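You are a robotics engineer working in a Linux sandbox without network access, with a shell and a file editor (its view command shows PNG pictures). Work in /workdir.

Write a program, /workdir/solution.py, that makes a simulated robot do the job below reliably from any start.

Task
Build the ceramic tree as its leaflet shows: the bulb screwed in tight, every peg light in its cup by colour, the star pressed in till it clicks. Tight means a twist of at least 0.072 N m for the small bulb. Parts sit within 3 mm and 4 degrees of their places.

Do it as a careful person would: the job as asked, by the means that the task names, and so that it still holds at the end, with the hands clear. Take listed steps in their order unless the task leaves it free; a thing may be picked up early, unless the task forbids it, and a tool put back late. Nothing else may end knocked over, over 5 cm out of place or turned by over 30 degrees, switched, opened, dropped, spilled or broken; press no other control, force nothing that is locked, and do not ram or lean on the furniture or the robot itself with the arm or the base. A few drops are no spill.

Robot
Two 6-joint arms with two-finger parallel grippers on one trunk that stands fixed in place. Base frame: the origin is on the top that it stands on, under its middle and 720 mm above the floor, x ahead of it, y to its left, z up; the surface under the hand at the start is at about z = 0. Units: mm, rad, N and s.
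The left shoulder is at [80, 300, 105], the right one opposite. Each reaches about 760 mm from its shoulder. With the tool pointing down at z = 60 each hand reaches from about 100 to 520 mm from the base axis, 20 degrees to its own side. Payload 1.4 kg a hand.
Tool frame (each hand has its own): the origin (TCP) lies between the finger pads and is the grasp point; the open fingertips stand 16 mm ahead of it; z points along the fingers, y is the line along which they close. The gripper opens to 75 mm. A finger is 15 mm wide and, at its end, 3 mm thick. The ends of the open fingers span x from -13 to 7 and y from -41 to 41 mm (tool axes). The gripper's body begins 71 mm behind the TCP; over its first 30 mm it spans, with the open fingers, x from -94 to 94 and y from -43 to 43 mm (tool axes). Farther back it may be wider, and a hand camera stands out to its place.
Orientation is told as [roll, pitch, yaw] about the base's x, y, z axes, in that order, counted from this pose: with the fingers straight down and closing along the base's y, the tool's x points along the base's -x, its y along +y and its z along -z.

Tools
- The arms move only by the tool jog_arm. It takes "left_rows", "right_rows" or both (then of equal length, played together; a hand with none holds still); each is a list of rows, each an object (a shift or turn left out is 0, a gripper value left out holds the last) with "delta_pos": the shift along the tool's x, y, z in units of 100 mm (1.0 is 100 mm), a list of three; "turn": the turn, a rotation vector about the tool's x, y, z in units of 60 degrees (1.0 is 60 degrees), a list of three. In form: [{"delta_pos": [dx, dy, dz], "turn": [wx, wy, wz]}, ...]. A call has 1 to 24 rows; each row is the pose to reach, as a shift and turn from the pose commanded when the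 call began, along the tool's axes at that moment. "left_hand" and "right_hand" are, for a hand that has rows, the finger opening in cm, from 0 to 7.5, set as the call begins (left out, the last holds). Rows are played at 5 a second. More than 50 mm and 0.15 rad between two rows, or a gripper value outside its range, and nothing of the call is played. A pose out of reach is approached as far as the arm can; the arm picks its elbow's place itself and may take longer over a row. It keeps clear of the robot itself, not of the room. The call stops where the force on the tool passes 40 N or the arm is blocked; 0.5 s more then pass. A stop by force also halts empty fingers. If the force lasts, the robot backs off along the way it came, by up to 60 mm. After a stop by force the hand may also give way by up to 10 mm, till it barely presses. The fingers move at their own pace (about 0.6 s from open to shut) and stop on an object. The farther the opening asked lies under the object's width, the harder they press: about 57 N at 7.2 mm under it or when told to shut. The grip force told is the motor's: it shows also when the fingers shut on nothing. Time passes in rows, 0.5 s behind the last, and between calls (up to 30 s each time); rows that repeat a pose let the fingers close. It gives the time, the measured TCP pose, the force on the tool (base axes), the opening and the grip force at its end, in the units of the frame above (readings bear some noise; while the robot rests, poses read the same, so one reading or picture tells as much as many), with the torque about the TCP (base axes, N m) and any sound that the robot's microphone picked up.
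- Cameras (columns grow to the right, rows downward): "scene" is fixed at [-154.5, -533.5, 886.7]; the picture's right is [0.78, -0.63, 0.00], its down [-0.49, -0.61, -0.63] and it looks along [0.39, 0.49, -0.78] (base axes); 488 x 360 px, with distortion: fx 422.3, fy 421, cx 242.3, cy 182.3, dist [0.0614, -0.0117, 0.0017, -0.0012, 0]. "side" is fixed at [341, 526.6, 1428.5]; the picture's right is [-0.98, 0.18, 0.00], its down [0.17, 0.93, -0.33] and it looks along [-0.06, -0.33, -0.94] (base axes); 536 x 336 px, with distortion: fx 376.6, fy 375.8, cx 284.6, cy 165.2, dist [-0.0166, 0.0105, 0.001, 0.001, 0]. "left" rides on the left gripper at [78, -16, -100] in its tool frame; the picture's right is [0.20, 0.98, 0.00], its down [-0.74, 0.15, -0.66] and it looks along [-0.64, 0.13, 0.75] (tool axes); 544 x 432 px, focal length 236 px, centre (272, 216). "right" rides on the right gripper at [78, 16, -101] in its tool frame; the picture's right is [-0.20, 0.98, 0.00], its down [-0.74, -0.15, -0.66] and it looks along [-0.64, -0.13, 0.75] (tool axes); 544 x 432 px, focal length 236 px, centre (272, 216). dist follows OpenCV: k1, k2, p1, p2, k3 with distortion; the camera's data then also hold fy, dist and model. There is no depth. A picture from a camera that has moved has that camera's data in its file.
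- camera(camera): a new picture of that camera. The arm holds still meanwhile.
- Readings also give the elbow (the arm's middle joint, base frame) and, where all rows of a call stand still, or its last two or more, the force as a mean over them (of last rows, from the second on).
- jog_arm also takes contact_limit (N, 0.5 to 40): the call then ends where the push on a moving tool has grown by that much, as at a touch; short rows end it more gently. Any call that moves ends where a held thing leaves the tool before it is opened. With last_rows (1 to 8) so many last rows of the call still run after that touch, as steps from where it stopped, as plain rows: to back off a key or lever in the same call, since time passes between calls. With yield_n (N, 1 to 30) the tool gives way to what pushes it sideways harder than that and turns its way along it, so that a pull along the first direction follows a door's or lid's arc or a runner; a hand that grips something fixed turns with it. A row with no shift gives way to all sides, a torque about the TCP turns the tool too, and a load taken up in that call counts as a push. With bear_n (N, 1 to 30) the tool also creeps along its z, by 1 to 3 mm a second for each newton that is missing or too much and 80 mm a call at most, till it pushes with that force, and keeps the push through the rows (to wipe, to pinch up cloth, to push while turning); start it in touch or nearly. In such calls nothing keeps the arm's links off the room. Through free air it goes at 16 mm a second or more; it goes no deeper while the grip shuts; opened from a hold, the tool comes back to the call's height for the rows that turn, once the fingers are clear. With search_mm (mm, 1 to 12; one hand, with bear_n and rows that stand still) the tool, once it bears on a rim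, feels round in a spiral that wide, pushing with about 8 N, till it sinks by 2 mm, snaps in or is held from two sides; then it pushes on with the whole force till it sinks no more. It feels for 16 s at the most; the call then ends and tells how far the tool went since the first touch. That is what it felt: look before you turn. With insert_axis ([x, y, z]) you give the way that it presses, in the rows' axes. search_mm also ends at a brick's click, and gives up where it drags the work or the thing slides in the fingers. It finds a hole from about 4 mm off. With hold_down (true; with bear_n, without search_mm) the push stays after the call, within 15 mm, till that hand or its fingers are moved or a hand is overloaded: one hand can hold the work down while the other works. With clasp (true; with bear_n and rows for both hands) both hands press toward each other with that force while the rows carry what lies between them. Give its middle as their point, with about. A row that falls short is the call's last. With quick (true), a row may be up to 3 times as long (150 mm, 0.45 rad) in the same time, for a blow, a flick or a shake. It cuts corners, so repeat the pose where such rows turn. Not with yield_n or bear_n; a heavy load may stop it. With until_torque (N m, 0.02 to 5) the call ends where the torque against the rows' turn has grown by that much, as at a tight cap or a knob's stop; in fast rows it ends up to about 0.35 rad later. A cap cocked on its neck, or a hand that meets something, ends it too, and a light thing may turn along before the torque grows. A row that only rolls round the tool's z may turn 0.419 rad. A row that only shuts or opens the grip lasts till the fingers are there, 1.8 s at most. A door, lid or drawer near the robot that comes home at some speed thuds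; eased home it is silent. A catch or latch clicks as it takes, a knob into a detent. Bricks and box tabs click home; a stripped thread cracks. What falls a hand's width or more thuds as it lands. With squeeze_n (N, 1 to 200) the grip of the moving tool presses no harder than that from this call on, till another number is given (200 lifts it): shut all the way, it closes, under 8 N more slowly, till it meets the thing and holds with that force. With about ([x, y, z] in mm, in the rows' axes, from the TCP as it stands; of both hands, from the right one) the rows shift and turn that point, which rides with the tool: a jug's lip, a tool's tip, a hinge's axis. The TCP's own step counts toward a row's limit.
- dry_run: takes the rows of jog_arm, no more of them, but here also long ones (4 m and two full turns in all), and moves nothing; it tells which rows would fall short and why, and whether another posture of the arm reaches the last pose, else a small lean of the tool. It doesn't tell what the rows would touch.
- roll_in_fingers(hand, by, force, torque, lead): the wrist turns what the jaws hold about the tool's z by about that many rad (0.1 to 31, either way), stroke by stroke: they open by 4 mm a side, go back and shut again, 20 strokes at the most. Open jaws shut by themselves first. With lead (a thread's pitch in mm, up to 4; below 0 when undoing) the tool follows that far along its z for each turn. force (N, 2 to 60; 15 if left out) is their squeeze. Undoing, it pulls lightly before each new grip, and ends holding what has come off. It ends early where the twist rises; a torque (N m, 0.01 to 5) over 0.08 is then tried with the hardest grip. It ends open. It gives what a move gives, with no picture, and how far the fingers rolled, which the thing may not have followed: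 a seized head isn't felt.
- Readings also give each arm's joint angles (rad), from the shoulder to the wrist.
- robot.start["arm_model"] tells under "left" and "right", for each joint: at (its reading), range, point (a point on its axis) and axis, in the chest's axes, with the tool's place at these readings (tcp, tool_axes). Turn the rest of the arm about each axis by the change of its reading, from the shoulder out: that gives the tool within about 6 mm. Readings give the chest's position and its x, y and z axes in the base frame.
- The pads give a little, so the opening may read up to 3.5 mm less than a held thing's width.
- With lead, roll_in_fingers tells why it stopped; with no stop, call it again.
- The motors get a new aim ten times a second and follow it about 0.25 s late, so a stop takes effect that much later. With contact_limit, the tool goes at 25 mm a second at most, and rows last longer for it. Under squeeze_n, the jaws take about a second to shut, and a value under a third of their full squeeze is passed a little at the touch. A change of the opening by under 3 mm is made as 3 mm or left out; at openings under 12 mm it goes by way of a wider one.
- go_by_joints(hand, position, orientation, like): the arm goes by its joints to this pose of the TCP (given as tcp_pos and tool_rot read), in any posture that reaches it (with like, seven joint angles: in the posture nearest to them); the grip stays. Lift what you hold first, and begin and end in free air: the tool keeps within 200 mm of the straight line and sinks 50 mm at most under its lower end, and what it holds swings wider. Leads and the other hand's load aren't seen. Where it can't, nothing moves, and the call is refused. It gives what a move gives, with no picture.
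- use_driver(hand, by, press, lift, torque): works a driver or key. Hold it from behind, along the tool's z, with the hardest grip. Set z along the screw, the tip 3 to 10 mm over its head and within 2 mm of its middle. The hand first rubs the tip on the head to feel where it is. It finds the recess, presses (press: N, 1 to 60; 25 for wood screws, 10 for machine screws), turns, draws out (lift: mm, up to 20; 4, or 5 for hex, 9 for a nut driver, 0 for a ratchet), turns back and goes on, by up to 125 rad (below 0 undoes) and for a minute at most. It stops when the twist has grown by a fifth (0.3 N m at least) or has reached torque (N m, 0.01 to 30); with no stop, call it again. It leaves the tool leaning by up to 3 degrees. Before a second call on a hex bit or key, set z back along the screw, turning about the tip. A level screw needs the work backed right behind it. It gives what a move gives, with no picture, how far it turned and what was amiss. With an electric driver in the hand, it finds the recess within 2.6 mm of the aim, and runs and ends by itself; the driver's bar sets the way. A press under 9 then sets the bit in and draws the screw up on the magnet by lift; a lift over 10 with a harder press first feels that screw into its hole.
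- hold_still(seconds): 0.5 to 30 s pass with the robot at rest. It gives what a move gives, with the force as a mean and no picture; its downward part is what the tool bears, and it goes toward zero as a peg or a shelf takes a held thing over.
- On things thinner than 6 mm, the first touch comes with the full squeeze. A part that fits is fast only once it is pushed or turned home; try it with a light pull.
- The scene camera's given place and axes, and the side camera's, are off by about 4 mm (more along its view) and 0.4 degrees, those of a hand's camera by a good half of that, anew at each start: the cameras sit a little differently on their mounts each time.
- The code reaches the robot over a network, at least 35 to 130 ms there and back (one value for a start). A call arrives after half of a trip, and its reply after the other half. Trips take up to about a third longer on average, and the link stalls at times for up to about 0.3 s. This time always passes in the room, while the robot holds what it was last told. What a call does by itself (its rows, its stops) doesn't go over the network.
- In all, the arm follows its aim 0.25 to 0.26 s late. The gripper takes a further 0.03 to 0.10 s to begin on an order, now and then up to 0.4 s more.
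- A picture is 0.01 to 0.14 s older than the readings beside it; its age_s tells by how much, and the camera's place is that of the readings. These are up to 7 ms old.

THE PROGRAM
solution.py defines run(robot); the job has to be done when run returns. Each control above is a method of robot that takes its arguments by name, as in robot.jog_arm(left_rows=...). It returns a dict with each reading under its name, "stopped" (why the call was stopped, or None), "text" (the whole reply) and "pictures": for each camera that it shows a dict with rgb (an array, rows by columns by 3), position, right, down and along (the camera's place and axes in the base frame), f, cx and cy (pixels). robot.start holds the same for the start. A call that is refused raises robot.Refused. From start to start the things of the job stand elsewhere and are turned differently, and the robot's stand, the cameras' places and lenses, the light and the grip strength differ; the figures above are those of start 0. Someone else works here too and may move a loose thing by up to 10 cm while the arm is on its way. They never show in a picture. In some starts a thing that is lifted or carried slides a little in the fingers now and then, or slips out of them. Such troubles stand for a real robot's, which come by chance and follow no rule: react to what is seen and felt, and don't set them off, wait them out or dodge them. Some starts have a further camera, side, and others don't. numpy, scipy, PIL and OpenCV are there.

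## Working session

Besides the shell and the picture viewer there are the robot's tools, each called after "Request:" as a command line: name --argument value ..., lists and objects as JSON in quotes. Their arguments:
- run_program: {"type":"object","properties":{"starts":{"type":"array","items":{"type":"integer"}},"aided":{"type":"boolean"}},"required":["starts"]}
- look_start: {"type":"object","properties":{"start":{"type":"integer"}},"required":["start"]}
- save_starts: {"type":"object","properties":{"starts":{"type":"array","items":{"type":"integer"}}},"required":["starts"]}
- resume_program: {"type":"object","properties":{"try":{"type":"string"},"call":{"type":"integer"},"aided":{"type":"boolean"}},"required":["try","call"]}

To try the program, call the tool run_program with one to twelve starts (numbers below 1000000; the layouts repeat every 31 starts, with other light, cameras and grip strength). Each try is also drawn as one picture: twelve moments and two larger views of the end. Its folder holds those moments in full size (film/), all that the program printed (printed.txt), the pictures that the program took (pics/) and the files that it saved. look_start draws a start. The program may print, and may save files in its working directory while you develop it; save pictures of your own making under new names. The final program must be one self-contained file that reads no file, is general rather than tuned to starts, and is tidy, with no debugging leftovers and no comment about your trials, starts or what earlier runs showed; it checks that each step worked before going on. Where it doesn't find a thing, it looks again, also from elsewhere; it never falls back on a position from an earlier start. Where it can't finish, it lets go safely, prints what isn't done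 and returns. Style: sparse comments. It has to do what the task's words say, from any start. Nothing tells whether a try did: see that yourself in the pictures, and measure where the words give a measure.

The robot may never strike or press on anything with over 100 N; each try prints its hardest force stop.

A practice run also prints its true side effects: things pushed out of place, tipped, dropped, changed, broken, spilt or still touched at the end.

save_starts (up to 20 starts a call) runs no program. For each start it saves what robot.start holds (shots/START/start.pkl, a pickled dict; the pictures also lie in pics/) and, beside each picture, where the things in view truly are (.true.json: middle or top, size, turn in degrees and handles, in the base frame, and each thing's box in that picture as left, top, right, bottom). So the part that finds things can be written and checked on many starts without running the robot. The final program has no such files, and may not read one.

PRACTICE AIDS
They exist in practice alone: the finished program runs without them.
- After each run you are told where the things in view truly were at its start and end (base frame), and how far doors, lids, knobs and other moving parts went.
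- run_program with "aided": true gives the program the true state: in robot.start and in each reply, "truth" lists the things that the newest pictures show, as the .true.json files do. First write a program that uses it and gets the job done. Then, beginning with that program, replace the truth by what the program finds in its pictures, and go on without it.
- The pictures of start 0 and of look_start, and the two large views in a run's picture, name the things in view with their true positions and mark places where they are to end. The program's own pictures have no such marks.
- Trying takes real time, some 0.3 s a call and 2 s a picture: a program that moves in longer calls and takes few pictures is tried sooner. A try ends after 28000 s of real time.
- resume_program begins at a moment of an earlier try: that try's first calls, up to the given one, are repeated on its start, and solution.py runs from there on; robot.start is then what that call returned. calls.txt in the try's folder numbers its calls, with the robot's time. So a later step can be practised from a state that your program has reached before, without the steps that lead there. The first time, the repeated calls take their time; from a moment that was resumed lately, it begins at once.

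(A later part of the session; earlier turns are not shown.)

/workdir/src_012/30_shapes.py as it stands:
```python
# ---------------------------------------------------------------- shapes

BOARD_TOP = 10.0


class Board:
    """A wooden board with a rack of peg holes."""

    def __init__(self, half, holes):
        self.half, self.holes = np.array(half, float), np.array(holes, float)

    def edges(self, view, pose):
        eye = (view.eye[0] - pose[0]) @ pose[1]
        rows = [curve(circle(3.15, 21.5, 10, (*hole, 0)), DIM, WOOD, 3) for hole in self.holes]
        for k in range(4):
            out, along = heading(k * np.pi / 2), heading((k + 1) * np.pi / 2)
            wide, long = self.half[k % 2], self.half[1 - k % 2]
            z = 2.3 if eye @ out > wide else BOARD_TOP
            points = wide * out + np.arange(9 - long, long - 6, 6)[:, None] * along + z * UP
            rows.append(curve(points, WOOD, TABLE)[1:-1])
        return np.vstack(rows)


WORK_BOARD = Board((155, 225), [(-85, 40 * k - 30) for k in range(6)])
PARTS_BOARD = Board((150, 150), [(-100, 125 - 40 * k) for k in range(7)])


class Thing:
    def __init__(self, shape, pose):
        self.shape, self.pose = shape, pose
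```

```bash
cd /workdir && sed -n 1,260p src/70_job.py
```

```text
# ---------------------------------------------------------------- the job

# Postures of the left arm, high over its half of the table; the right arm mirrors them.
OUTLOOKS = np.array([
    [-0.5, 0.3, 1.2, 1.4, -0.2, -1.2], [-0.1, 0.4, 1.5, 1.4, 0.8, -1.0], [0.6, -0.3, 1.8, 1.3, -0.1, -1.1],
    [1.0, 0.0, 2.0, 1.2, 0.7, -1.5], [0.3, -0.2, 2.2, 1.4, 0.9, -1.1], [-0.4, -0.3, 2.2, 0.4, 0.5, -1.6],
    [-0.5, -0.4, 2.0, 1.3, 0.5, -0.8], [0.8, -0.3, 2.0, 1.4, 0.0, 1.2], [0.1, -0.2, 1.8, 1.4, 0.3, 1.6],
    [-0.1, -0.1, 2.0, 1.2, -0.7, 1.6], [-0.5, 0.1, 1.9, 1.0, -1.0, 1.4]])
RAISED = np.array([0.0, 0.2, 1.3, 1.3, 0.0, 0.0])
PARKED = np.array([0.4, -0.4, 1.8, 1.3, 0.0, 0.0])


def mirrored(q, arm):
    return q * [arm.sign, 1, 1, 1, arm.sign, arm.sign]


def plan_points(step):
    return np.stack(np.meshgrid(np.arange(0, 640, step), np.arange(-680, 680, step), indexing='ij'), -1)


def rough_board(shape, views, sign):
    """The best overlap of a board's outline with the wood on one side of the table."""
    grid = plan_points(5.0)
    points = np.dstack([grid, np.full(grid.shape[:2], BOARD_TOP)])
    votes = np.zeros(grid.shape[:2], 'f4')
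    for view in views:
        labels = view.colours(points)
        votes += (labels & WOOD > 0) * 1.0 - (labels & TABLE > 0)
    fit = cv2.boxFilter(np.sign(votes), -1, tuple((shape.half[1::-1] / 2.5).astype(int)), borderType=cv2.BORDER_CONSTANT)
    best = np.where(sign * grid[..., 1] > 100, fit, -1).argmax()
    return Thing(shape, standing([*grid.reshape(-1, 2)[best], 0]))


class Job:
    def __init__(self, robot):
        self.robot, self.arms = robot, [Arm(robot, 'left'), Arm(robot, 'right')]
        self.room = self.calibration = None
        self.busy = self.target = None  # the arm that isn't parked, and the seat that it makes for
        self.built = []  # the seats on the tree
        self.failures = 0

    # -------- looking

    def survey(self):
        views = []
        for arm in self.arms:
            arm.relax()
            arm.glide([mirrored(RAISED, arm)])
            for q in OUTLOOKS:
                arm.glide([mirrored(q, arm)])
                views.append(arm.look())
            arm.glide([mirrored(PARKED, arm)])
        boards = [rough_board(WORK_BOARD, views, 1), rough_board(PARTS_BOARD, views, -1)]
        self.calibration = Calibration(self.arms, boards)
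        if self.calibration.learn(views, (50, 30, 14, 6, 3, 2)) < 0.75:
            raise Trouble('the boards were not found')
        self.calibration.fix_boards()
        self.room = Room(self.arms, boards)
        self.find_missing(views)

    def find_missing(self, views):
        for shape in sorted(dict.fromkeys(PARTS), key=lambda shape: -shape.reach):
            find(self.room, shape, views)

    def look(self, arm):
        """A new picture; it refines the calibration and shows which loose parts have moved."""
        view = arm.look()
        self.calibration.learn([view], (3, 2))
        view.eye = arm.eye(view.state)
        if arm.held:
            self.measure_held(arm, view)
            return view
        for part in self.room.parts:
            if part.seat not in self.built:
                value = credit(self.room, part.shape, part.pose, [view], part)
                if value is not None:
                    part.lost = value < 0.3
        self.find_missing([view])
        return view

    def measure_held(self, arm, view):
        """Refines how the part lies in the fingers; it may have slid or swung between the pads."""
        shape, was = arm.held.shape, arm.held.pose
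        if arm.width < shape.width - 6:
            raise Trouble(f'the {shape.name} is not in the fingers')
        if not self.room.in_sight(view.eye[0], compose(arm.pose(), was)[0] + 5 * UP):
            return
        view = view.from_tool()

        def refined(pose, shift, swing, reaches):
            return fit(shape, pose, [view], carry(pose[0] - PAD) @ np.diag([shift, 0.6, shift, 0.015, swing, 0.015]), reaches)

        def merit(pose):
            hits, count = agreement(shape, pose, view, 0.7)
            return likeness(shape, pose, view)[0] + hits / max(count, 60)

        slid = [(PAD + [x, 0, z] + spin(1, a) @ (was[0] - PAD), spin(1, a) @ was[1])
                for x in range(-6, 7, 3) for z in range(-6, 10, 3) for a in rad([-50, -25, 0, 25, 50])]
        slid = [was] + sorted(slid, key=lambda pose: -likeness(shape, pose, view)[0])[:4]
        moved = max((refined(pose, 2.5, 0.2, (9, 5, 3, 2)) for pose in slid),
                    key=lambda pose: merit(pose) - 0.01 * norm(gap(pose, was) * [1, 1, 1, 12, 12, 12]))
        kept = refined(was, 0.8, 0.03, (5, 3, 2))
        arm.held.pose = moved if merit(moved) > merit(kept) + 0.2 else kept

    def locate(self, host, view):
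        """Where a picture shows a seat's host to be. What stands on a tier moves with it."""
        tier = host in self.room.parts
        pose = fit(host.shape, host.pose, [view], np.diag([1, 1, 0.7, 0.004, 0.004, 0.03 if tier else 0.003]), (5, 3, 2))
        if agreement(host.shape, pose, view)[0] < 25:
            return host.pose
        if tier:
            host.pose = pose
            for part in self.room.parts:
                if part.seat and part.seat.host is host:
                    part.pose = part.seat.pose()
        return pose

    def loose(self, shape):
        return [part for part in self.room.parts if part.shape is shape and not part.lost and part.seat not in self.built]

    def tour(self, point=None):
        """Pictures from the outlooks that are clear and, if a point is given, face it."""
        for arm in sorted(self.arms, key=lambda arm: arm is not self.busy):
            for q in mirrored(OUTLOOKS, arm):
                eye, axes = arm.eye((q,))
                facing = point is None or angle(unit(point - eye), axes[:, 2]) < 0.7 and norm(point - eye) < 420
                if facing and self.room.clearances(arm, q, arm.spheres()).min() > 15:
                    self.travel(arm, q)
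                    yield self.look(arm)

    def search(self, shape):
        """Looks over the table till a loose part of this shape shows."""
        views = []
        for view in self.tour():
            views.append(view)
            if self.loose(shape):
                return
        self.find_missing(views)
        if not self.loose(shape):
            raise Trouble(f'no {shape.name} is to be seen')

    def inspect(self):
        """Looks the tree over; a light that doesn't show in its cup counts as lost."""
        views = list(self.tour(self.room.stand.point(100)))
        for part in self.room.parts:
            if part.seat in self.built and isinstance(part.seat.host.shape, Tier):
                value = credit(self.room, part.shape, part.pose, views, part)
                part.lost = value is not None and value < 0.3

    # -------- moving

    def travel(self, arm, goal):
        if self.busy not in (None, arm):
            self.park()
        self.busy = arm
        for corner in route(self.room, arm, goal):
            arm.glide([corner], 25 if arm.held else 35)

    def park(self):
        if self.busy:
            self.travel(self.busy, mirrored(PARKED, self.busy))
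            self.busy = None

    def reach(self, arm, part, grip, form=lambda part: part):
        """Brings the open fingers round a part, or round what form makes of it."""
        shape = part.shape

        def tool():
            return tuple(poses[grip] for poses in grip_poses(self.room, form(part).shape, form(part).pose)[0])

        planned = tool()
        arm.grip(form(part).shape.width + SPARE)
        self.travel(arm, arm.joints(shifted(planned, HOVER * UP)))
        view = self.look(arm)
        if not part.lost:
            pose = fit(shape, part.pose, [view], doubt_about(shape, part.pose, 1.0, 0.5, 0.02, 0.05), (7, 4, 2))
            part.pose = right_way(shape, pose, [view], 1.25)
        if part.lost or norm(gap(tool(), planned) * [1, 1, 1, 20, 20, 20]) > 6:
            raise Trouble(f'the {shape.name} has moved')
        arm.slide(shifted(tool(), 12 * UP))
        arm.settle(shifted(tool(), 12 * UP), PAD, 1.5)
        arm.settle(tool(), PAD, 0.55)
        if norm(arm.miss(tool(), PAD)[:3]) > 3:
            raise Trouble(f'the fingers did not get round the {shape.name}')

    def grasp(self, arm, part, widest=0):
        shape, hold = part.shape, compose(invert(arm.pose()), part.pose)
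        arm.grip(0, shape.squeeze, 8)
        if not shape.width - 5 < arm.width < max(shape.width, widest) + 4:
            part.lost = True
            raise Trouble(f'the fingers missed the {shape.name}')
        self.room.parts.remove(part)
        off_middle = (hold[0] + shape.waist * hold[1][:, 2])[1]
        arm.held, part.pose, part.seat = part, shifted(hold, -off_middle * EY), None

    def release(self, arm):
        part, arm.held = arm.held, None
        part.pose = compose(arm.pose(), part.pose)
        self.room.parts.append(part)
        arm.grip(max(part.shape.width, arm.width) + SPARE, part.shape.squeeze, 6)
        arm.slide(shifted(arm.pose(), HOVER * UP))
        return part

    def take(self, arm, part, grip):
        lift = part.seat.lift if part.seat else HOVER
        self.reach(arm, part, grip)
        self.grasp(arm, part)
        arm.slide(shifted(arm.pose(), lift * UP), 6)
        self.look(arm)

    def fetch(self, part):
        """Lifts a lying lamp that no square grip reaches into the open, held any way round."""
        def form(part):
            middle = part.point(part.shape.height / 2)
            return Thing(Bundle(part.shape), standing([*middle[:2], self.room.floor(middle)]))

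        if upright(part.pose) or not isinstance(part.shape, Lamp):
            raise Trouble(f'no grip brings the {part.shape.name} to its place')
        bundle = form(part)
        _, arm, grip, seat = next_move(self.room, [bundle], open_spots(self.room, bundle.shape), min(self.failures, 3))
        if not arm:
            raise Trouble(f'the {part.shape.name} is out of reach')
        self.reach(arm, part, grip, form)
        bundle.pose = compose(invert(arm.pose()), form(part).pose)
        self.grasp(arm, part, bundle.shape.width)
        arm.slide(shifted(arm.pose(), HOVER * UP), 6)
        goal = compose(compose(seat.pose(), placing(self.room, arm, bundle, seat)[0]), invert(bundle.pose))
        self.travel(arm, arm.joints(shifted(goal, HOVER * UP)))
        arm.slide(shifted(goal, 4 * UP), 5)
        arm.settle(goal, PAD, 0.8)
        self.release(arm).lost = True
        self.look(arm)

    def aside(self, arm):
        seats = spare_seats(self.room, arm.held.shape)
        return min(seats, key=lambda seat: placing(self.room, arm, arm.held, seat)[1], default=self.target)

    def put(self, arm, seat):
        """Sets the held part into a seat or, if it is held too awkwardly for that, aside."""
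        part = arm.held
        if np.isinf(placing(self.room, arm, part, seat)[1]):
            seat = self.aside(arm)
        turn, cost = placing(self.room, arm, part, seat)
        if np.isinf(cost):
            raise Trouble(f'the {part.shape.name} cannot be set down as it is held')
        place, above = seat.pose(), seat.depth + 3

        def tool(height):
            return shifted(compose(compose(place, turn), invert(part.pose)), height * UP)

        self.travel(arm, arm.joints(tool(seat.lift)))
        for _ in range(4):
            view = self.look(arm)
            if seat.host and not isinstance(part.shape, Tier):
                place = compose(self.locate(seat.host, view), seat.place)
            miss = arm.miss(tool(above), part.pose[0])
            if norm(miss[3:]) > 0.12 and np.isinf(pose_costs(self.room, arm, tuple(a[None] for a in tool(0)), arm.width + 8, HOVER)):
                raise Trouble(f'the {part.shape.name} has turned in the fingers')
            if norm(miss[:3]) > 3:
                arm.slide(tool(above + 1), 5)
```

```bash
cd /workdir && sed -n 260,499p src/70_job.py
```

```text
                arm.slide(tool(above + 1), 5)
            arm.settle(tool(above), part.pose[0], 0.35 if norm(miss[:3]) <= 3 else 0.9)
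            if norm(miss[:3]) <= 3:
                break
        self.lower(arm, seat, tool)
        self.check(arm, self.release(arm), seat)

    def lower(self, arm, seat, tool):
        """Down in short stages, each trued up; a part that stalls on the rim is lifted off again."""
        shape, foot = arm.held.shape, arm.held.pose[0]
        arm.sounds = ''
        if seat.host:
            for height in (seat.depth - 1, seat.depth - 4.5):
                arm.settle(tool(height), foot, 0.35, 5)
            if arm.miss(tool(seat.depth), foot)[2] < 1.5:
                arm.slide(tool(seat.depth + 14))
                raise Trouble(f'the {shape.name} did not go in')
        if isinstance(shape, Tier):
            arm.settle(tool(3), foot, 0.4, 5)
        arm.settle(tool(0), foot, 0.5, 3)
        if shape is STAR and seat in self.built and not self.press(arm):
            arm.slide(tool(seat.depth + 14))
            raise Trouble('the star did not click')

    def press(self, arm):
        """Pushes down, harder and harder, till a catch is heard to take."""
        def clicked():
            return 'snap' in arm.sounds or 'click' in arm.sounds

        with contextlib.suppress(Trouble):
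            for force in range(6, 40, 3):
                if not clicked():
                    arm.bear(force)
            arm.bear(0)
        return clicked()

    def check(self, arm, part, seat):
        """Sees whether a part that was let go sits in its seat; if not, it counts as loose."""
        shape = part.shape
        part.seat = seat if seat.host else None
        view = self.look(arm)
        if not seat.host:
            return
        tier = isinstance(shape, Tier)
        place = seat.pose() if tier else compose(self.locate(seat.host, view), seat.place)
        doubt = np.diag([1.5, 1.5, 1.5, 0.02, 0.02, 0.06] if tier else [0.7, 0.7, 3, 0.04, 0.04, 0.05])
        pose = fit(shape, place, [view], doubt, (9, 5, 3, 2))
        self.off = off = gap(pose, place)
        self.value = value = credit(self.room, shape, pose, [view], part)
        gone = value is not None and value < 0.4
        part.pose = pose if tier else seat.pose()
        clicked = shape is STAR and seat in self.built
        if not clicked and (gone or norm(off[:3]) > (3.5 if tier else 5.5) or norm(off[3:5]) > rad(3 if tier else 10)):
            part.pose, part.seat, part.lost = pose, None, gone
            raise Trouble(f'the {shape.name} does not sit right')

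    def recover(self, trouble):
        """Gets the hand free after a step that went wrong."""
        self.failures += 1
        arm = self.busy
        if not arm:
            return
        if arm.held and arm.width < arm.held.shape.width - 6:
            arm.held = None
        with contextlib.suppress(Trouble):
            if not arm.held and arm.reply[f'{arm.side}_finger_force'] > 2:
                arm.grip(min(max(arm.width, 12) + SPARE, 75))
            if self.room.clearances(arm, arm.q, arm.spheres()).min() < 8:
                arm.slide(shifted(arm.pose(), 25 * UP))

    def holding(self):
        return self.busy and self.busy.held

    def withdraw(self):
        """Sets down what is still held and takes the hands away."""
        for _ in range(3):
            try:
                if self.holding():
                    self.put(self.busy, self.aside(self.busy))
                return self.park()
            except Trouble as trouble:
                self.recover(trouble)
        if self.holding():
            self.release(self.busy)

    # -------- building

    def transfer(self, parts, seats):
        """One try at bringing one of the parts, or the one that is held, nearer to one of the seats."""
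        try:
            if not self.holding():
                part, arm, grip, self.target = next_move(self.room, parts(), seats, min(self.failures, 3))
                if not arm:
                    return self.fetch(part)
                self.take(arm, part, grip)
            self.put(self.busy, self.target or seats[0])
            self.failures = 0
        except Trouble as trouble:
            self.recover(trouble)

    def install(self, shape, seats):
        """Fills the seats with parts of one shape."""
        def parts():
            if not self.loose(shape):
                self.search(shape)
            return self.loose(shape)

        self.built += [seat for seat in seats if seat not in self.built]
        for _ in range(8 + 4 * len(seats)):
            empty = [seat for seat in seats if not self.room.filling(seat)]
            if not empty:
                return
            self.transfer(parts, empty)
        raise Trouble(f'the {shape.name} is not in its place')

    def make_room(self):
        """Takes away the parts that the large tier would cover or touch."""
        def too_near(part):
            middle = part.point(part.shape.height / 2)
            return not (part.seat or part.lost) and self.room.off_tree(middle) < (25 if part.shape.height > 60 else 15)

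        for _ in range(10):
            near = self.holding() or next((part for part in self.room.parts if part.shape is not LARGE and too_near(part)), None)
            if not near:
                return
            self.transfer(lambda: [near], spare_seats(self.room, near.shape))
        raise Trouble('there is no room for the tree')

    def straighten(self, tier):
        """Brings a seated tier to the tree's axis and the leaflet's bearing."""
        for _ in range(3):
            seat, off = tier.seat, gap(tier.seat.pose(), tier.pose)
            if norm(off[:2]) < 1.8 and abs(off[5]) < rad(1.8):
                return
            costs = np.array([grip_costs(self.room, arm, tier.shape, tier.pose, HOVER) for arm in self.arms])
            if np.isinf(costs.min()):
                return
            side, *grip = np.unravel_index(costs.argmin(), costs.shape)
            arm, self.target = self.arms[side], seat
            self.reach(arm, tier, tuple(grip))
            self.grasp(arm, tier)
            self.look(arm)
            goal = compose(seat.pose(), invert(tier.pose))
            arm.slide(shifted(goal, 2 * UP), 2)
            arm.settle(shifted(goal, 2 * UP), tier.pose[0], 0.35)
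            arm.settle(goal, tier.pose[0], 0.5, 2)
            self.check(arm, self.release(arm), seat)

    def stroke(self, arm, bulb, turns, squeeze):
        """Turns the bulb once through the given grips and returns the twists that the wrist met."""
        tools = bulb.point(BULB.waist) - turns @ PAD, turns
        path, twists = arm.joints(tools), []
        arm.settle((tools[0][0], turns[0]), PAD, 0.6)
        arm.grip(0, squeeze, 8)
        for half in np.array_split(path[1:], 2):
            arm.glide(half, 40, False, 2)
            twists.append(STIFFNESS[5] * (half[-1] - arm.q)[5])
        arm.grip(BULB.width + SPARE)
        arm.glide(path[::-1], 42, False)
        view, stand = self.look(arm), self.room.stand
        seen = self.locate(stand, view)
        stand.pose = shifted(stand.pose, (seen[0] - stand.pose[0]) * [0.5, 0.5, 0])
        guess = compose(seen, standing([0, 0, bulb.pose[0][2] - stand.pose[0][2]]))
        foot = fit(BULB, guess, [view], np.diag([0.2, 0.2, 2, 0.005, 0.005, 0.005]), (5, 3, 2))[0]
        bulb.pose = shifted(stand.pose, (foot - seen[0]) * UP)
        return twists

    def tighten(self, bulb):
        """Screws the bulb down, till the fingers slip on it with well over the twist that is asked."""
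        costs = np.array([grip_costs(self.room, arm, BULB, bulb.pose, HOVER)[:, VERTICAL] for arm in self.arms])
        for steps in (18, 12, 6):
            sums = sum(np.roll(costs, k, 1) for k in range(steps + 1))
            if np.isfinite(sums.min()):
                break
        else:
            raise Trouble('there is no room to turn the bulb')
        side, first = np.unravel_index(sums.argmin(), sums.shape)
        arm, stand, squeeze, idle = self.arms[side], self.room.stand, 6, [0.07]
        self.reach(arm, bulb, (first, VERTICAL))
        turns = stand.pose[1] @ GRIPS[first - np.arange(steps + 1), VERTICAL]
        for count in range(1, 260 // steps):
            twists = self.stroke(arm, bulb, turns, squeeze)
            proud = bulb.pose[0][2] - stand.pose[0][2] - BULB_HOME
            self.screwed(proud, twists, squeeze)
            if proud > 2:
                idle += twists
            elif squeeze > 6 and min(twists) - np.median(idle) > 1.5 * TIGHT:
                return arm.slide(shifted(arm.pose(), HOVER * UP))
            if proud < 2 or count * steps > 130:
                squeeze = min(squeeze + (6 if squeeze == 6 else 3), 21)
        raise Trouble('the bulb is not tight')

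    def screwed(self, proud, twists, squeeze):
        print(f'   screw #{_n(self)} {proud:.1f} {twists[0]:.2f} {twists[1]:.2f} {squeeze}')

    def screw_in(self, socket):
        self.install(BULB, [socket])
        self.tighten(self.room.filling(socket))

    def stack(self, shape, seat):
        self.install(shape, [seat])
        self.straighten(self.room.filling(seat))

    def insist(self, step, *details):
        for _ in range(2):
            try:
                return step(*details)
            except Trouble as trouble:
                self.recover(trouble)
        step(*details)

    def build(self):
        self.survey()
        stand, lights = self.room.stand, []
        self.insist(self.screw_in, Seat(stand, standing([0, 0, BULB_LOOSE]), 5))
        self.make_room()
        for shape, height, turn, pegs in LEAFLET:
            over_bulb = BULB_HOME + BULB.height + 14 - height
            seat = Seat(stand, standing([0, 0, height], rad(turn)), COLLAR, max(HOVER, over_bulb))
            self.insist(self.stack, shape, seat)
            tier = self.room.filling(seat)
            cups = [Seat(tier, standing(cup - PEG_STEM * UP), PEG_STEM) for cup in shape.cups]
            for peg in dict.fromkeys(pegs):
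                lights.append((peg, [cup for cup, wanted in zip(cups, pegs) if wanted is peg]))
                self.install(*lights[-1])
            self.insist(self.stack, shape, seat)
        self.install(STAR, [Seat(tier, standing([0, 0, SMALL.height - STAR_STEM]), STAR_STEM)])
        self.insist(self.inspect)
        for peg, cups in lights:
            self.install(peg, cups)


def run(robot):
    job = Job(robot)
    try:
        job.build()
    except Trouble as trouble:
        print(f'The tree is not finished: {trouble}.')
    with contextlib.suppress(Trouble):
        job.withdraw()
```

```bash
cd /workdir && cat src/20_sight.py src/30_shapes.py
```

```text
# ---------------------------------------------------------------- pictures

WOOD, TABLE, PALE, CREAM, GREY, DARK, DIM, GREEN, RED, ORANGE, RUST, YELLOW, BLUE, SEEN = (1 << k for k in range(14))
EDGE_NOISE = 0.5


def classify(rgb, gripper):
    """Colour classes as bits. The gripper's grey is the reference for cast and brightness."""
    r, g, b = np.moveaxis(np.log(cv2.GaussianBlur(rgb, (0, 0), 0.7) + 4) - np.log(gripper + 4), -1, 0)
    warm, green, light = r - b, g - (r + b) / 2, (r + g + b) / 3
    hue = green - 0.33 * warm
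    classes = {
        WOOD: (warm > 0.33) & (warm < 0.9) & (green > -0.1) & (green < 0.17),
        TABLE: (warm < -0.04) & (warm > -0.4) & (abs(green - 0.04) < 0.08) & (light > 0.1),
        PALE: (abs(warm - 0.13) < 0.22) & (abs(green - 0.03) < 0.12) & (light > 0.65),
        CREAM: (abs(warm - 0.27) < 0.18) & (abs(green - 0.05) < 0.08) & (light > 0.3),
        GREY: (abs(warm) < 0.3) & (abs(green) < 0.12) & (light <= 0.65),
        DARK: (light < 0.45) & (abs(warm) < 0.3) & (abs(green) < 0.15),
        DIM: light < -0.05,
        GREEN: (green > 0.2) & (warm < 0.45) & (warm > -0.7),
        RED: (warm > 0.6) & (green < -0.19),
        ORANGE: (warm > 0.98) & (green > -0.15) & (hue < -0.17) & (light > -0.2),
        RUST: (warm > 0.95) & (green > -0.3) & (hue < -0.17) & (light <= -0.2),
        YELLOW: (warm > 0.75) & (green > 0.2) & (hue > -0.12),
        BLUE: (warm < -0.45) & (green < 0.15),
    }
    return sum(bit * mask.astype('u2') for bit, mask in classes.items()) | SEEN


def sample(image, pixels, how=cv2.INTER_NEAREST):
    return cv2.remap(image, np.clip(pixels, -9, 9999).astype('f4'), None, how)


def curve(points, inside, outside, size=np.inf):
    """Edge rows (point, tangent, colours, size) of a loop that runs anticlockwise as it is seen."""
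    tangents = unit(np.roll(points, -1, 0) - np.roll(points, 1, 0))
    return np.c_[points, tangents, np.tile([inside, outside, size], (len(points), 1))]


def circle(radius, z, count, middle=(0, 0, 0)):
    return radius * heading(np.arange(count) * 2 * np.pi / count) + z * UP + middle


def gripper_pieces(opening):
    """Corners of the two fingers and the body, in the tool's frame."""
    sections = ((16, -6, 3), (0, -20, 6), (-20, -40, 11), (-40, -65, 20), (-56, -94, 32))
    finger = np.array([(x, opening / 2 + y, z) for z, back, thick in sections for x in (back, 6) for y in (0, thick)])
    return finger, finger * [1, -1, 1], np.array(list(itertools.product((-94, 8), (-46, 46), (-55, -115))))


class View:
    """A hand camera's picture, and the arm's state when it was taken."""

    def __init__(self, picture, arm, state):
        self.rgb = picture['rgb'].astype('f4')
        self.classes = classify(self.rgb, arm.grey)
        self.f, self.centre = picture['f'], (np.array(self.classes.shape[::-1]) - 1) / 2
        self.arm, self.state, self.opening = arm, state, arm.width
        self.hide(gripper_pieces(self.opening))
        self.eye = arm.eye(state)

    def hide(self, pieces):
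        self.eye, region = self.arm.camera_mount(), np.zeros(self.classes.shape, 'u1')
        for piece in pieces:
            cv2.fillConvexPoly(region, cv2.convexHull(self.project(piece).astype('i4')), 1)
        grey = cv2.dilate(region, np.ones((15, 15))) & (self.classes & (GREY | DARK) > 0)
        grey = cv2.morphologyEx(grey, cv2.MORPH_OPEN, np.ones((3, 3))) | cv2.erode(region, np.ones((25, 25)))
        self.labels = np.where(cv2.dilate(grey, np.ones((3, 3))) > 0, 0, self.classes)

    def from_tool(self):
        """The picture in the tool's frame, with the finger behind a held part as mere background."""
        view, pieces = copy.copy(self), gripper_pieces(self.opening)
        view.hide([pieces[self.arm.sign > 0], pieces[2]])
        return view

    def project(self, points):
        c = (points - self.eye[0]) @ self.eye[1]
        return np.where(c[..., 2:] > 20, self.centre + self.f * c[..., :2] / np.maximum(c[..., 2:], 20), -1e4)

    def ground(self, pixel, z):
        """Where a pixel's ray meets a level plane."""
        ray = self.eye[1] @ np.r_[(pixel - self.centre) / self.f, 1]
        return self.eye[0] + ray * (z - self.eye[0][2]) / min(ray[2], -1e-3)

    def colours(self, points):
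        return sample(self.labels, self.project(points))

    def match(self, edges, pose, reach):
        """Pairs edge rows with the picture's edges within reach (px) that part the right colours."""
        points = pose[0] + edges[:, :3] @ pose[1].T
        pixels = self.project(points)
        keep = (abs(pixels - self.centre) < self.centre + reach - 4).all(1)
        keep &= edges[:, 8] * self.f > reach * norm(points - self.eye[0], axis=1)
        if not keep.any():
            return np.zeros((0, 7))
        edges, points, pixels = edges[keep], points[keep], pixels[keep]
        along = unit(self.project(points + 0.1 * edges[:, 3:6] @ pose[1].T) - pixels)
        out = along[:, ::-1] * [-1, 1]
        steps = np.arange(-reach - 3, reach + 3.1, 0.5)
        lines = pixels[:, None] + steps[:, None] * out[:, None]
        rgb = sum(sample(self.rgb, lines + k * along[:, None], cv2.INTER_CUBIC) for k in (-0.6, 0.6)) / 2
        slope = norm(rgb[:, 3:-7] + rgb[:, 4:-6] - rgb[:, 6:-4] - rgb[:, 7:-3], axis=2) / 3
        before, at, after = slope[:, :-2], slope[:, 1:-1], slope[:, 2:]
        labels = sample(self.labels, lines)
        inside, outside = (labels & edges[:, k:k + 1].astype('u2') > 0 for k in (6, 7))
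        outside &= ~inside
        good = (at >= before) & (at > after) & (at > 4) & (labels[:, :-12] & labels[:, 12:] & SEEN > 0)
        good &= (inside[:, 3:-9] | inside[:, 1:-11]) & (outside[:, 9:-3] | outside[:, 11:-1])
        best = (good * at / (1 + (steps[6:-6] / reach) ** 2)).argmax(1)
        pick = np.arange(len(best)), best
        peak = (before[pick] - after[pick]) / np.minimum(before[pick] - 2 * at[pick] + after[pick], -1e-6)
        found = pixels + (steps[6:-6][best] + peak / 4)[:, None] * out
        return np.c_[edges[:, :3], (found - self.centre) / self.f, out][good[pick]]

    def misses(self, pairs, pose):
        """Each pair's miss in px, and its slopes by a twist of the pose."""
        levers, out = pairs[:, :3] @ pose[1].T, pairs[:, 5:]
        c = (pose[0] + levers - self.eye[0]) @ self.eye[1]
        flat = c[:, :2] / c[:, 2:]
        slopes = (np.c_[out, -(out * flat).sum(1)] * self.f / c[:, 2:]) @ self.eye[1].T
        return self.f * ((flat - pairs[:, 3:5]) * out).sum(1), np.c_[slopes, np.cross(levers, slopes)]

    def equations(self, pairs, pose, tolerance):
        miss, J = self.misses(pairs, pose)
        weights = 1 / ((1 + (miss / tolerance) ** 2) * EDGE_NOISE) ** 2
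        return J.T @ (J * weights[:, None]), J.T @ (weights * miss)


def tolerances(reach):
    return [max(0.45, reach / k) for k in (1.5, 3, 5)]


def fit(shape, guess, views, doubt, reaches=(5, 3, 2)):
    """Refines a pose by the shape's edges. The columns of doubt are the twists that it may be off by."""
    prior, pose = np.linalg.inv(doubt @ doubt.T), guess
    for reach in reaches:
        found = [(view, view.match(shape.edges(view, pose), pose, reach)) for view in views]
        for tolerance in tolerances(reach):
            H, g = prior, prior @ gap(pose, guess)
            for view, pairs in found:
                Hk, gk = view.equations(pairs, pose, tolerance)
                H, g = H + Hk, g + gk
            pose = nudged(pose, -np.linalg.solve(H, g))
    return pose


def agreement(shape, pose, view, slack=1.0):
    """How many of the shape's edge points show where they should, and how many are in view."""
    edges = shape.edges(view, pose)
    miss = view.misses(view.match(edges, pose, 2), pose)[0]
    visible = view.colours(pose[0] + edges[None, :, :3] @ pose[1].T) > 0 if len(edges) else 0
    return np.array([np.sum(abs(miss) < slack), np.sum(visible)])


# ---------------------------------------------------------------- shapes

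BOARD_TOP = 10.0


def lathe(profile):
    return np.vstack([circle(r, z, 28) for r, z in profile])


def outline(pieces, view, pose):
    """Edge rows on the silhouette of convex pieces, each given as (corners, colour)."""
    hulls, rows = [], [np.zeros((0, 9))]
    for corners, colour in pieces:
        pixels = view.project(pose[0] + corners @ pose[1].T).astype('f4')
        if abs(pixels).max() > 1500:
            continue
        order = cv2.convexHull(pixels, clockwise=True, returnPoints=False)[:, 0]
        hulls.append(pixels[order])
        loop = corners[np.r_[order, order[0]]]
        marks = np.r_[0, np.cumsum(norm(np.roll(hulls[-1], -1, 0) - hulls[-1], axis=1))]
        at = np.arange(0.5, marks[-1], 1.5)
        points = np.stack([np.interp(at, marks, c) for c in loop.T], 1)
        tangents = unit(np.diff(loop, axis=0))[np.searchsorted(marks, at) - 1]
        rows.append(np.c_[points, tangents, np.tile([colour, SEEN, np.inf], (len(at), 1))])
    for k in range(len(hulls)):
        pixels = view.project(pose[0] + rows[k + 1][:, :3] @ pose[1].T)
        for hull in hulls[:k] + hulls[k + 1:]:
            out = unit(np.roll(hull, -1, 0) - hull)[:, ::-1] * [-1, 1]
            clear = ((pixels[:, None] - hull) * out).sum(2).max(1) > 1.2
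            rows[k + 1], pixels = rows[k + 1][clear], pixels[clear]
    return np.vstack(rows)


class Box:
    def __init__(self, *half):
        self.half = np.array(half, float)
        self.reach = norm(self.half)

    def distance(self, points):
        d = abs(points) - self.half
        return norm(np.maximum(d, 0), axis=-1) + np.minimum(d.max(-1), 0)


class Board(Box):
    """A wooden board with a rack of peg holes."""

    def __init__(self, half, holes):
        super().__init__(*half, BOARD_TOP)
        self.holes = np.array(holes, float)

    def edges(self, view, pose):
        eye = (view.eye[0] - pose[0]) @ pose[1]
        rows = [curve(circle(3.15, 21, 10, (*hole, 0)), DIM, WOOD, 3) for hole in self.holes]
        for k in range(4):
            out, along = heading(k * np.pi / 2), heading((k + 1) * np.pi / 2)
            wide, long = self.half[k % 2], self.half[1 - k % 2]
            z = 1.8 if eye @ out > wide else BOARD_TOP - 0.5
            points = wide * out + np.arange(9 - long, long - 6, 6)[:, None] * along + z * UP
            rows.append(curve(points, WOOD, TABLE)[1:-1])
        return np.vstack(rows)


class Round:
    """A shape turned about z, from its profile of (radius, z)."""

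    def __init__(self, profile):
        self.height = profile[-1][1]
        self.profile = np.array([(0, profile[0][1]), *profile, (0, self.height)], float)
        self.reach, self.radius = norm(self.profile, axis=1).max(), self.profile[:, 0].max()

    def distance(self, points):
        r, z = np.hypot(points[:, 0], points[:, 1]), points[:, 2]
        offsets, sides = np.c_[r, z][:, None] - self.profile[:-1], np.diff(self.profile, axis=0)
        along = np.clip((offsets * sides).sum(-1) / (sides * sides).sum(-1), 0, 1)
        inside = r < np.interp(z, self.profile[1:-1, 1], self.profile[1:-1, 0], -1, -1)
        return norm(offsets - along[..., None] * sides, axis=-1).min(1) * np.where(inside, -1, 1)


class Stand(Round):
    colour = PALE

    def __init__(self):
        super().__init__([(50, 0), (50, 8), (39, 30), (28, 30.3), (28, 46)])
        self.ring = lathe([(28.07, 30.3), (28.07, 42.4), (26.1, 44.4)])

    def edges(self, view, pose):
        return np.vstack([outline([(self.ring, PALE)], view, pose),
                          curve(circle(22.75, 44.4, 60), DARK | DIM | GREY, PALE)])


# A part's origin is at its foot. It is gripped at the height waist, where it is width wide, with the
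# fingertips above shoulder. It looks the same after 1 / turns of a full turn.

class Lamp(Round):
    turns, weight = 36, 0.0

    def __init__(self, name, colour, stem, glass, middle, waist, squeeze):
        super().__init__(stem + glass)
        self.name, self.colour, self.middle, self.waist, self.squeeze = name, colour, middle, waist, squeeze
        self.width, self.shoulder = 2 * self.radius, stem[-1][1] + 2
        self.stem, self.body = lathe(stem), [lathe(glass)]
        self.spheres = np.array([(0, 0, z, self.width / 2 + 1) for z in np.linspace(5, self.height - 5, 4)])

    def edges(self, view, pose):
        shades = self.colour | RUST * (self.colour == ORANGE)
        return outline([(self.body[0], shades), (self.stem, shades)], view, pose)


class Bundle(Round):
    """Stands in for a lying lamp that is gripped from any side, even by its ends."""
    turns, weight, shoulder = 36, 0.0, 1.5

    def __init__(self, lamp):
        super().__init__([(lamp.height / 2, 0), (lamp.height / 2, lamp.width)])
        self.name, self.squeeze, self.width, self.waist = lamp.name, lamp.squeeze, lamp.height, lamp.width / 2
        self.spheres = np.array([(0, 0, self.radius - 4, self.radius)])


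class Star(Box):
    name, colour, turns, weight = 'star', YELLOW, 2, 0.0
    waist, middle, width, shoulder, height, squeeze = 38.0, 36.1, 10.4, 24.0, 60.5, 40

    def __init__(self):
        super().__init__(24, 6, 30)
        self.reach, self.radius, self.body = 66, 18, []
        for k in range(5):
            turns = (k + np.array([-0.5, 0, 0.5])) * 2 * np.pi / 5
            kite = [(r * np.sin(a), r * np.cos(a)) for r, a in zip((12.1, 24.4, 12.1), turns)] + [(0, 0)]
            self.body.append(np.array([(x, y, self.middle + z) for x, z in kite for y in (-5.2, 5.2)]))
        self.spheres = np.array([(0, 0, self.middle, 25), (0, 0, 6, 7)])

    def distance(self, points):
        return super().distance(points - 30 * UP)

    def edges(self, view, pose):
        return outline([(piece, self.colour) for piece in self.body], view, pose)


class Tier(Round):
    """A green cone with a scalloped white rim, a neck, and cups for peg lights."""
    colour, middle, squeeze = GREEN, 20, 25

    def __init__(self, name, rim, scallop, shoulder, neck, cups):
        outer = 1.07 * rim
        super().__init__([(outer, 0), (outer, 6), shoulder, (neck[0], shoulder[1] + 0.1), neck])
        self.name, self.rim, self.weight = name, rim, (rim / 65) ** 2
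        self.width, self.waist, self.shoulder = 2 * neck[0], neck[1] - 6, shoulder[1] + 1.5
        self.turns, self.ring, self.brim = cups
        self.cups = circle(self.ring, self.brim, self.turns)
        self.cup = Round([(7, 0), (7, self.brim)])
        self.lips = np.array([circle(5.3, -0.5, 8, cup) for cup in self.cups])
        self.body = [lathe([(rim - scallop / 2, 5), shoulder]), lathe([(neck[0], shoulder[1]), neck])]
        self.neck = lathe([(neck[0], shoulder[1]), (neck[0], neck[1] - 1.5), (neck[0] - 1.5, neck[1])])
        a = (np.arange(168) + 0.5) * 2 * np.pi / 168
        lobes = curve((rim - scallop * (1 - abs(np.cos(6 * a))))[:, None] * heading(a) + 5.2 * UP, GREEN, PALE)
        mouths = [curve(circle(3.0, -1.2, 12, cup), GREY | DARK | DIM, PALE, 3) for cup in self.cups]
        self.marks = np.vstack([lobes[abs(np.cos(6 * a)) > 0.2], *mouths])
        rings = [circle(r, 10, 1 + int(r / 2.2)) for r in np.arange(outer - 10, 0, -22)]
        self.spheres = np.array([(*p, 12) for p in np.vstack(rings)] + [(0, 0, 35, shoulder[0] + 5)])

    def distance(self, points):
        sector = 2 * np.pi / self.turns
        nearest = np.round(np.arctan2(points[:, 1], points[:, 0]) / sector) * sector
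        return np.minimum(super().distance(points), self.cup.distance(points - self.ring * heading(nearest)))

    def edges(self, view, pose):
        return np.vstack([self.marks, outline([(self.neck, GREEN)], view, pose)])


WORK_BOARD = Board((155, 225), [(-85, 40 * k - 30) for k in range(6)])
PARTS_BOARD = Board((150, 150), [(-100, 125 - 40 * k) for k in range(7)])
STAND, STAR = Stand(), Star()
BULB = Lamp('bulb', CREAM | PALE, [(3, 0), (5.2, 2.3), (5.2, 12)],
            [(8.7, 12.5), (11, 19.7), (11.2, 32.5), (8.2, 43), (3, 49.5)], 29, 29, 15)
RED_PEG, YELLOW_PEG, BLUE_PEG, ORANGE_PEG = (
    Lamp(f'{name} peg light', colour, [(1.5, 0), (2.45, 1.3), (2.5, 9)],
         [(5.85, 9.1), (6.1, 14), (6.25, 19.3), (4, 26.5), (1, 33)], 18.5, 20, 10)
    for name, colour in (('red', RED), ('yellow', YELLOW), ('blue', BLUE), ('orange', ORANGE)))
LARGE = Tier('large tier', 91.67, 11.0, (31, 50), (23.7, 66), (6, 84.0, 21.4))
MEDIUM = Tier('medium tier', 68.12, 8.08, (24, 48), (17.8, 62), (4, 58.7, 24.6))
SMALL = Tier('small tier', 43.91, 5.0, (11.5, 52), (10.8, 66), (3, 33.7, 30.6))

# The leaflet: each tier, its height and turn on the stand, and its lights.
LEAFLET = ((LARGE, 30, -90, (RED_PEG, YELLOW_PEG) * 3), (MEDIUM, 80, -60, (BLUE_PEG,) * 4),
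           (SMALL, 126, -90, (ORANGE_PEG,) * 3))
PEG_STEM, STAR_STEM, COLLAR = 9.0, 12.0, 16.0
BULB_LOOSE, BULB_HOME = 41.0, 33.0  # the height of its foot in the stand
TIGHT = 0.072  # N m
PARTS = [BULB, STAR] + [shape for tier, *_, pegs in LEAFLET for shape in (tier, *pegs)]
```

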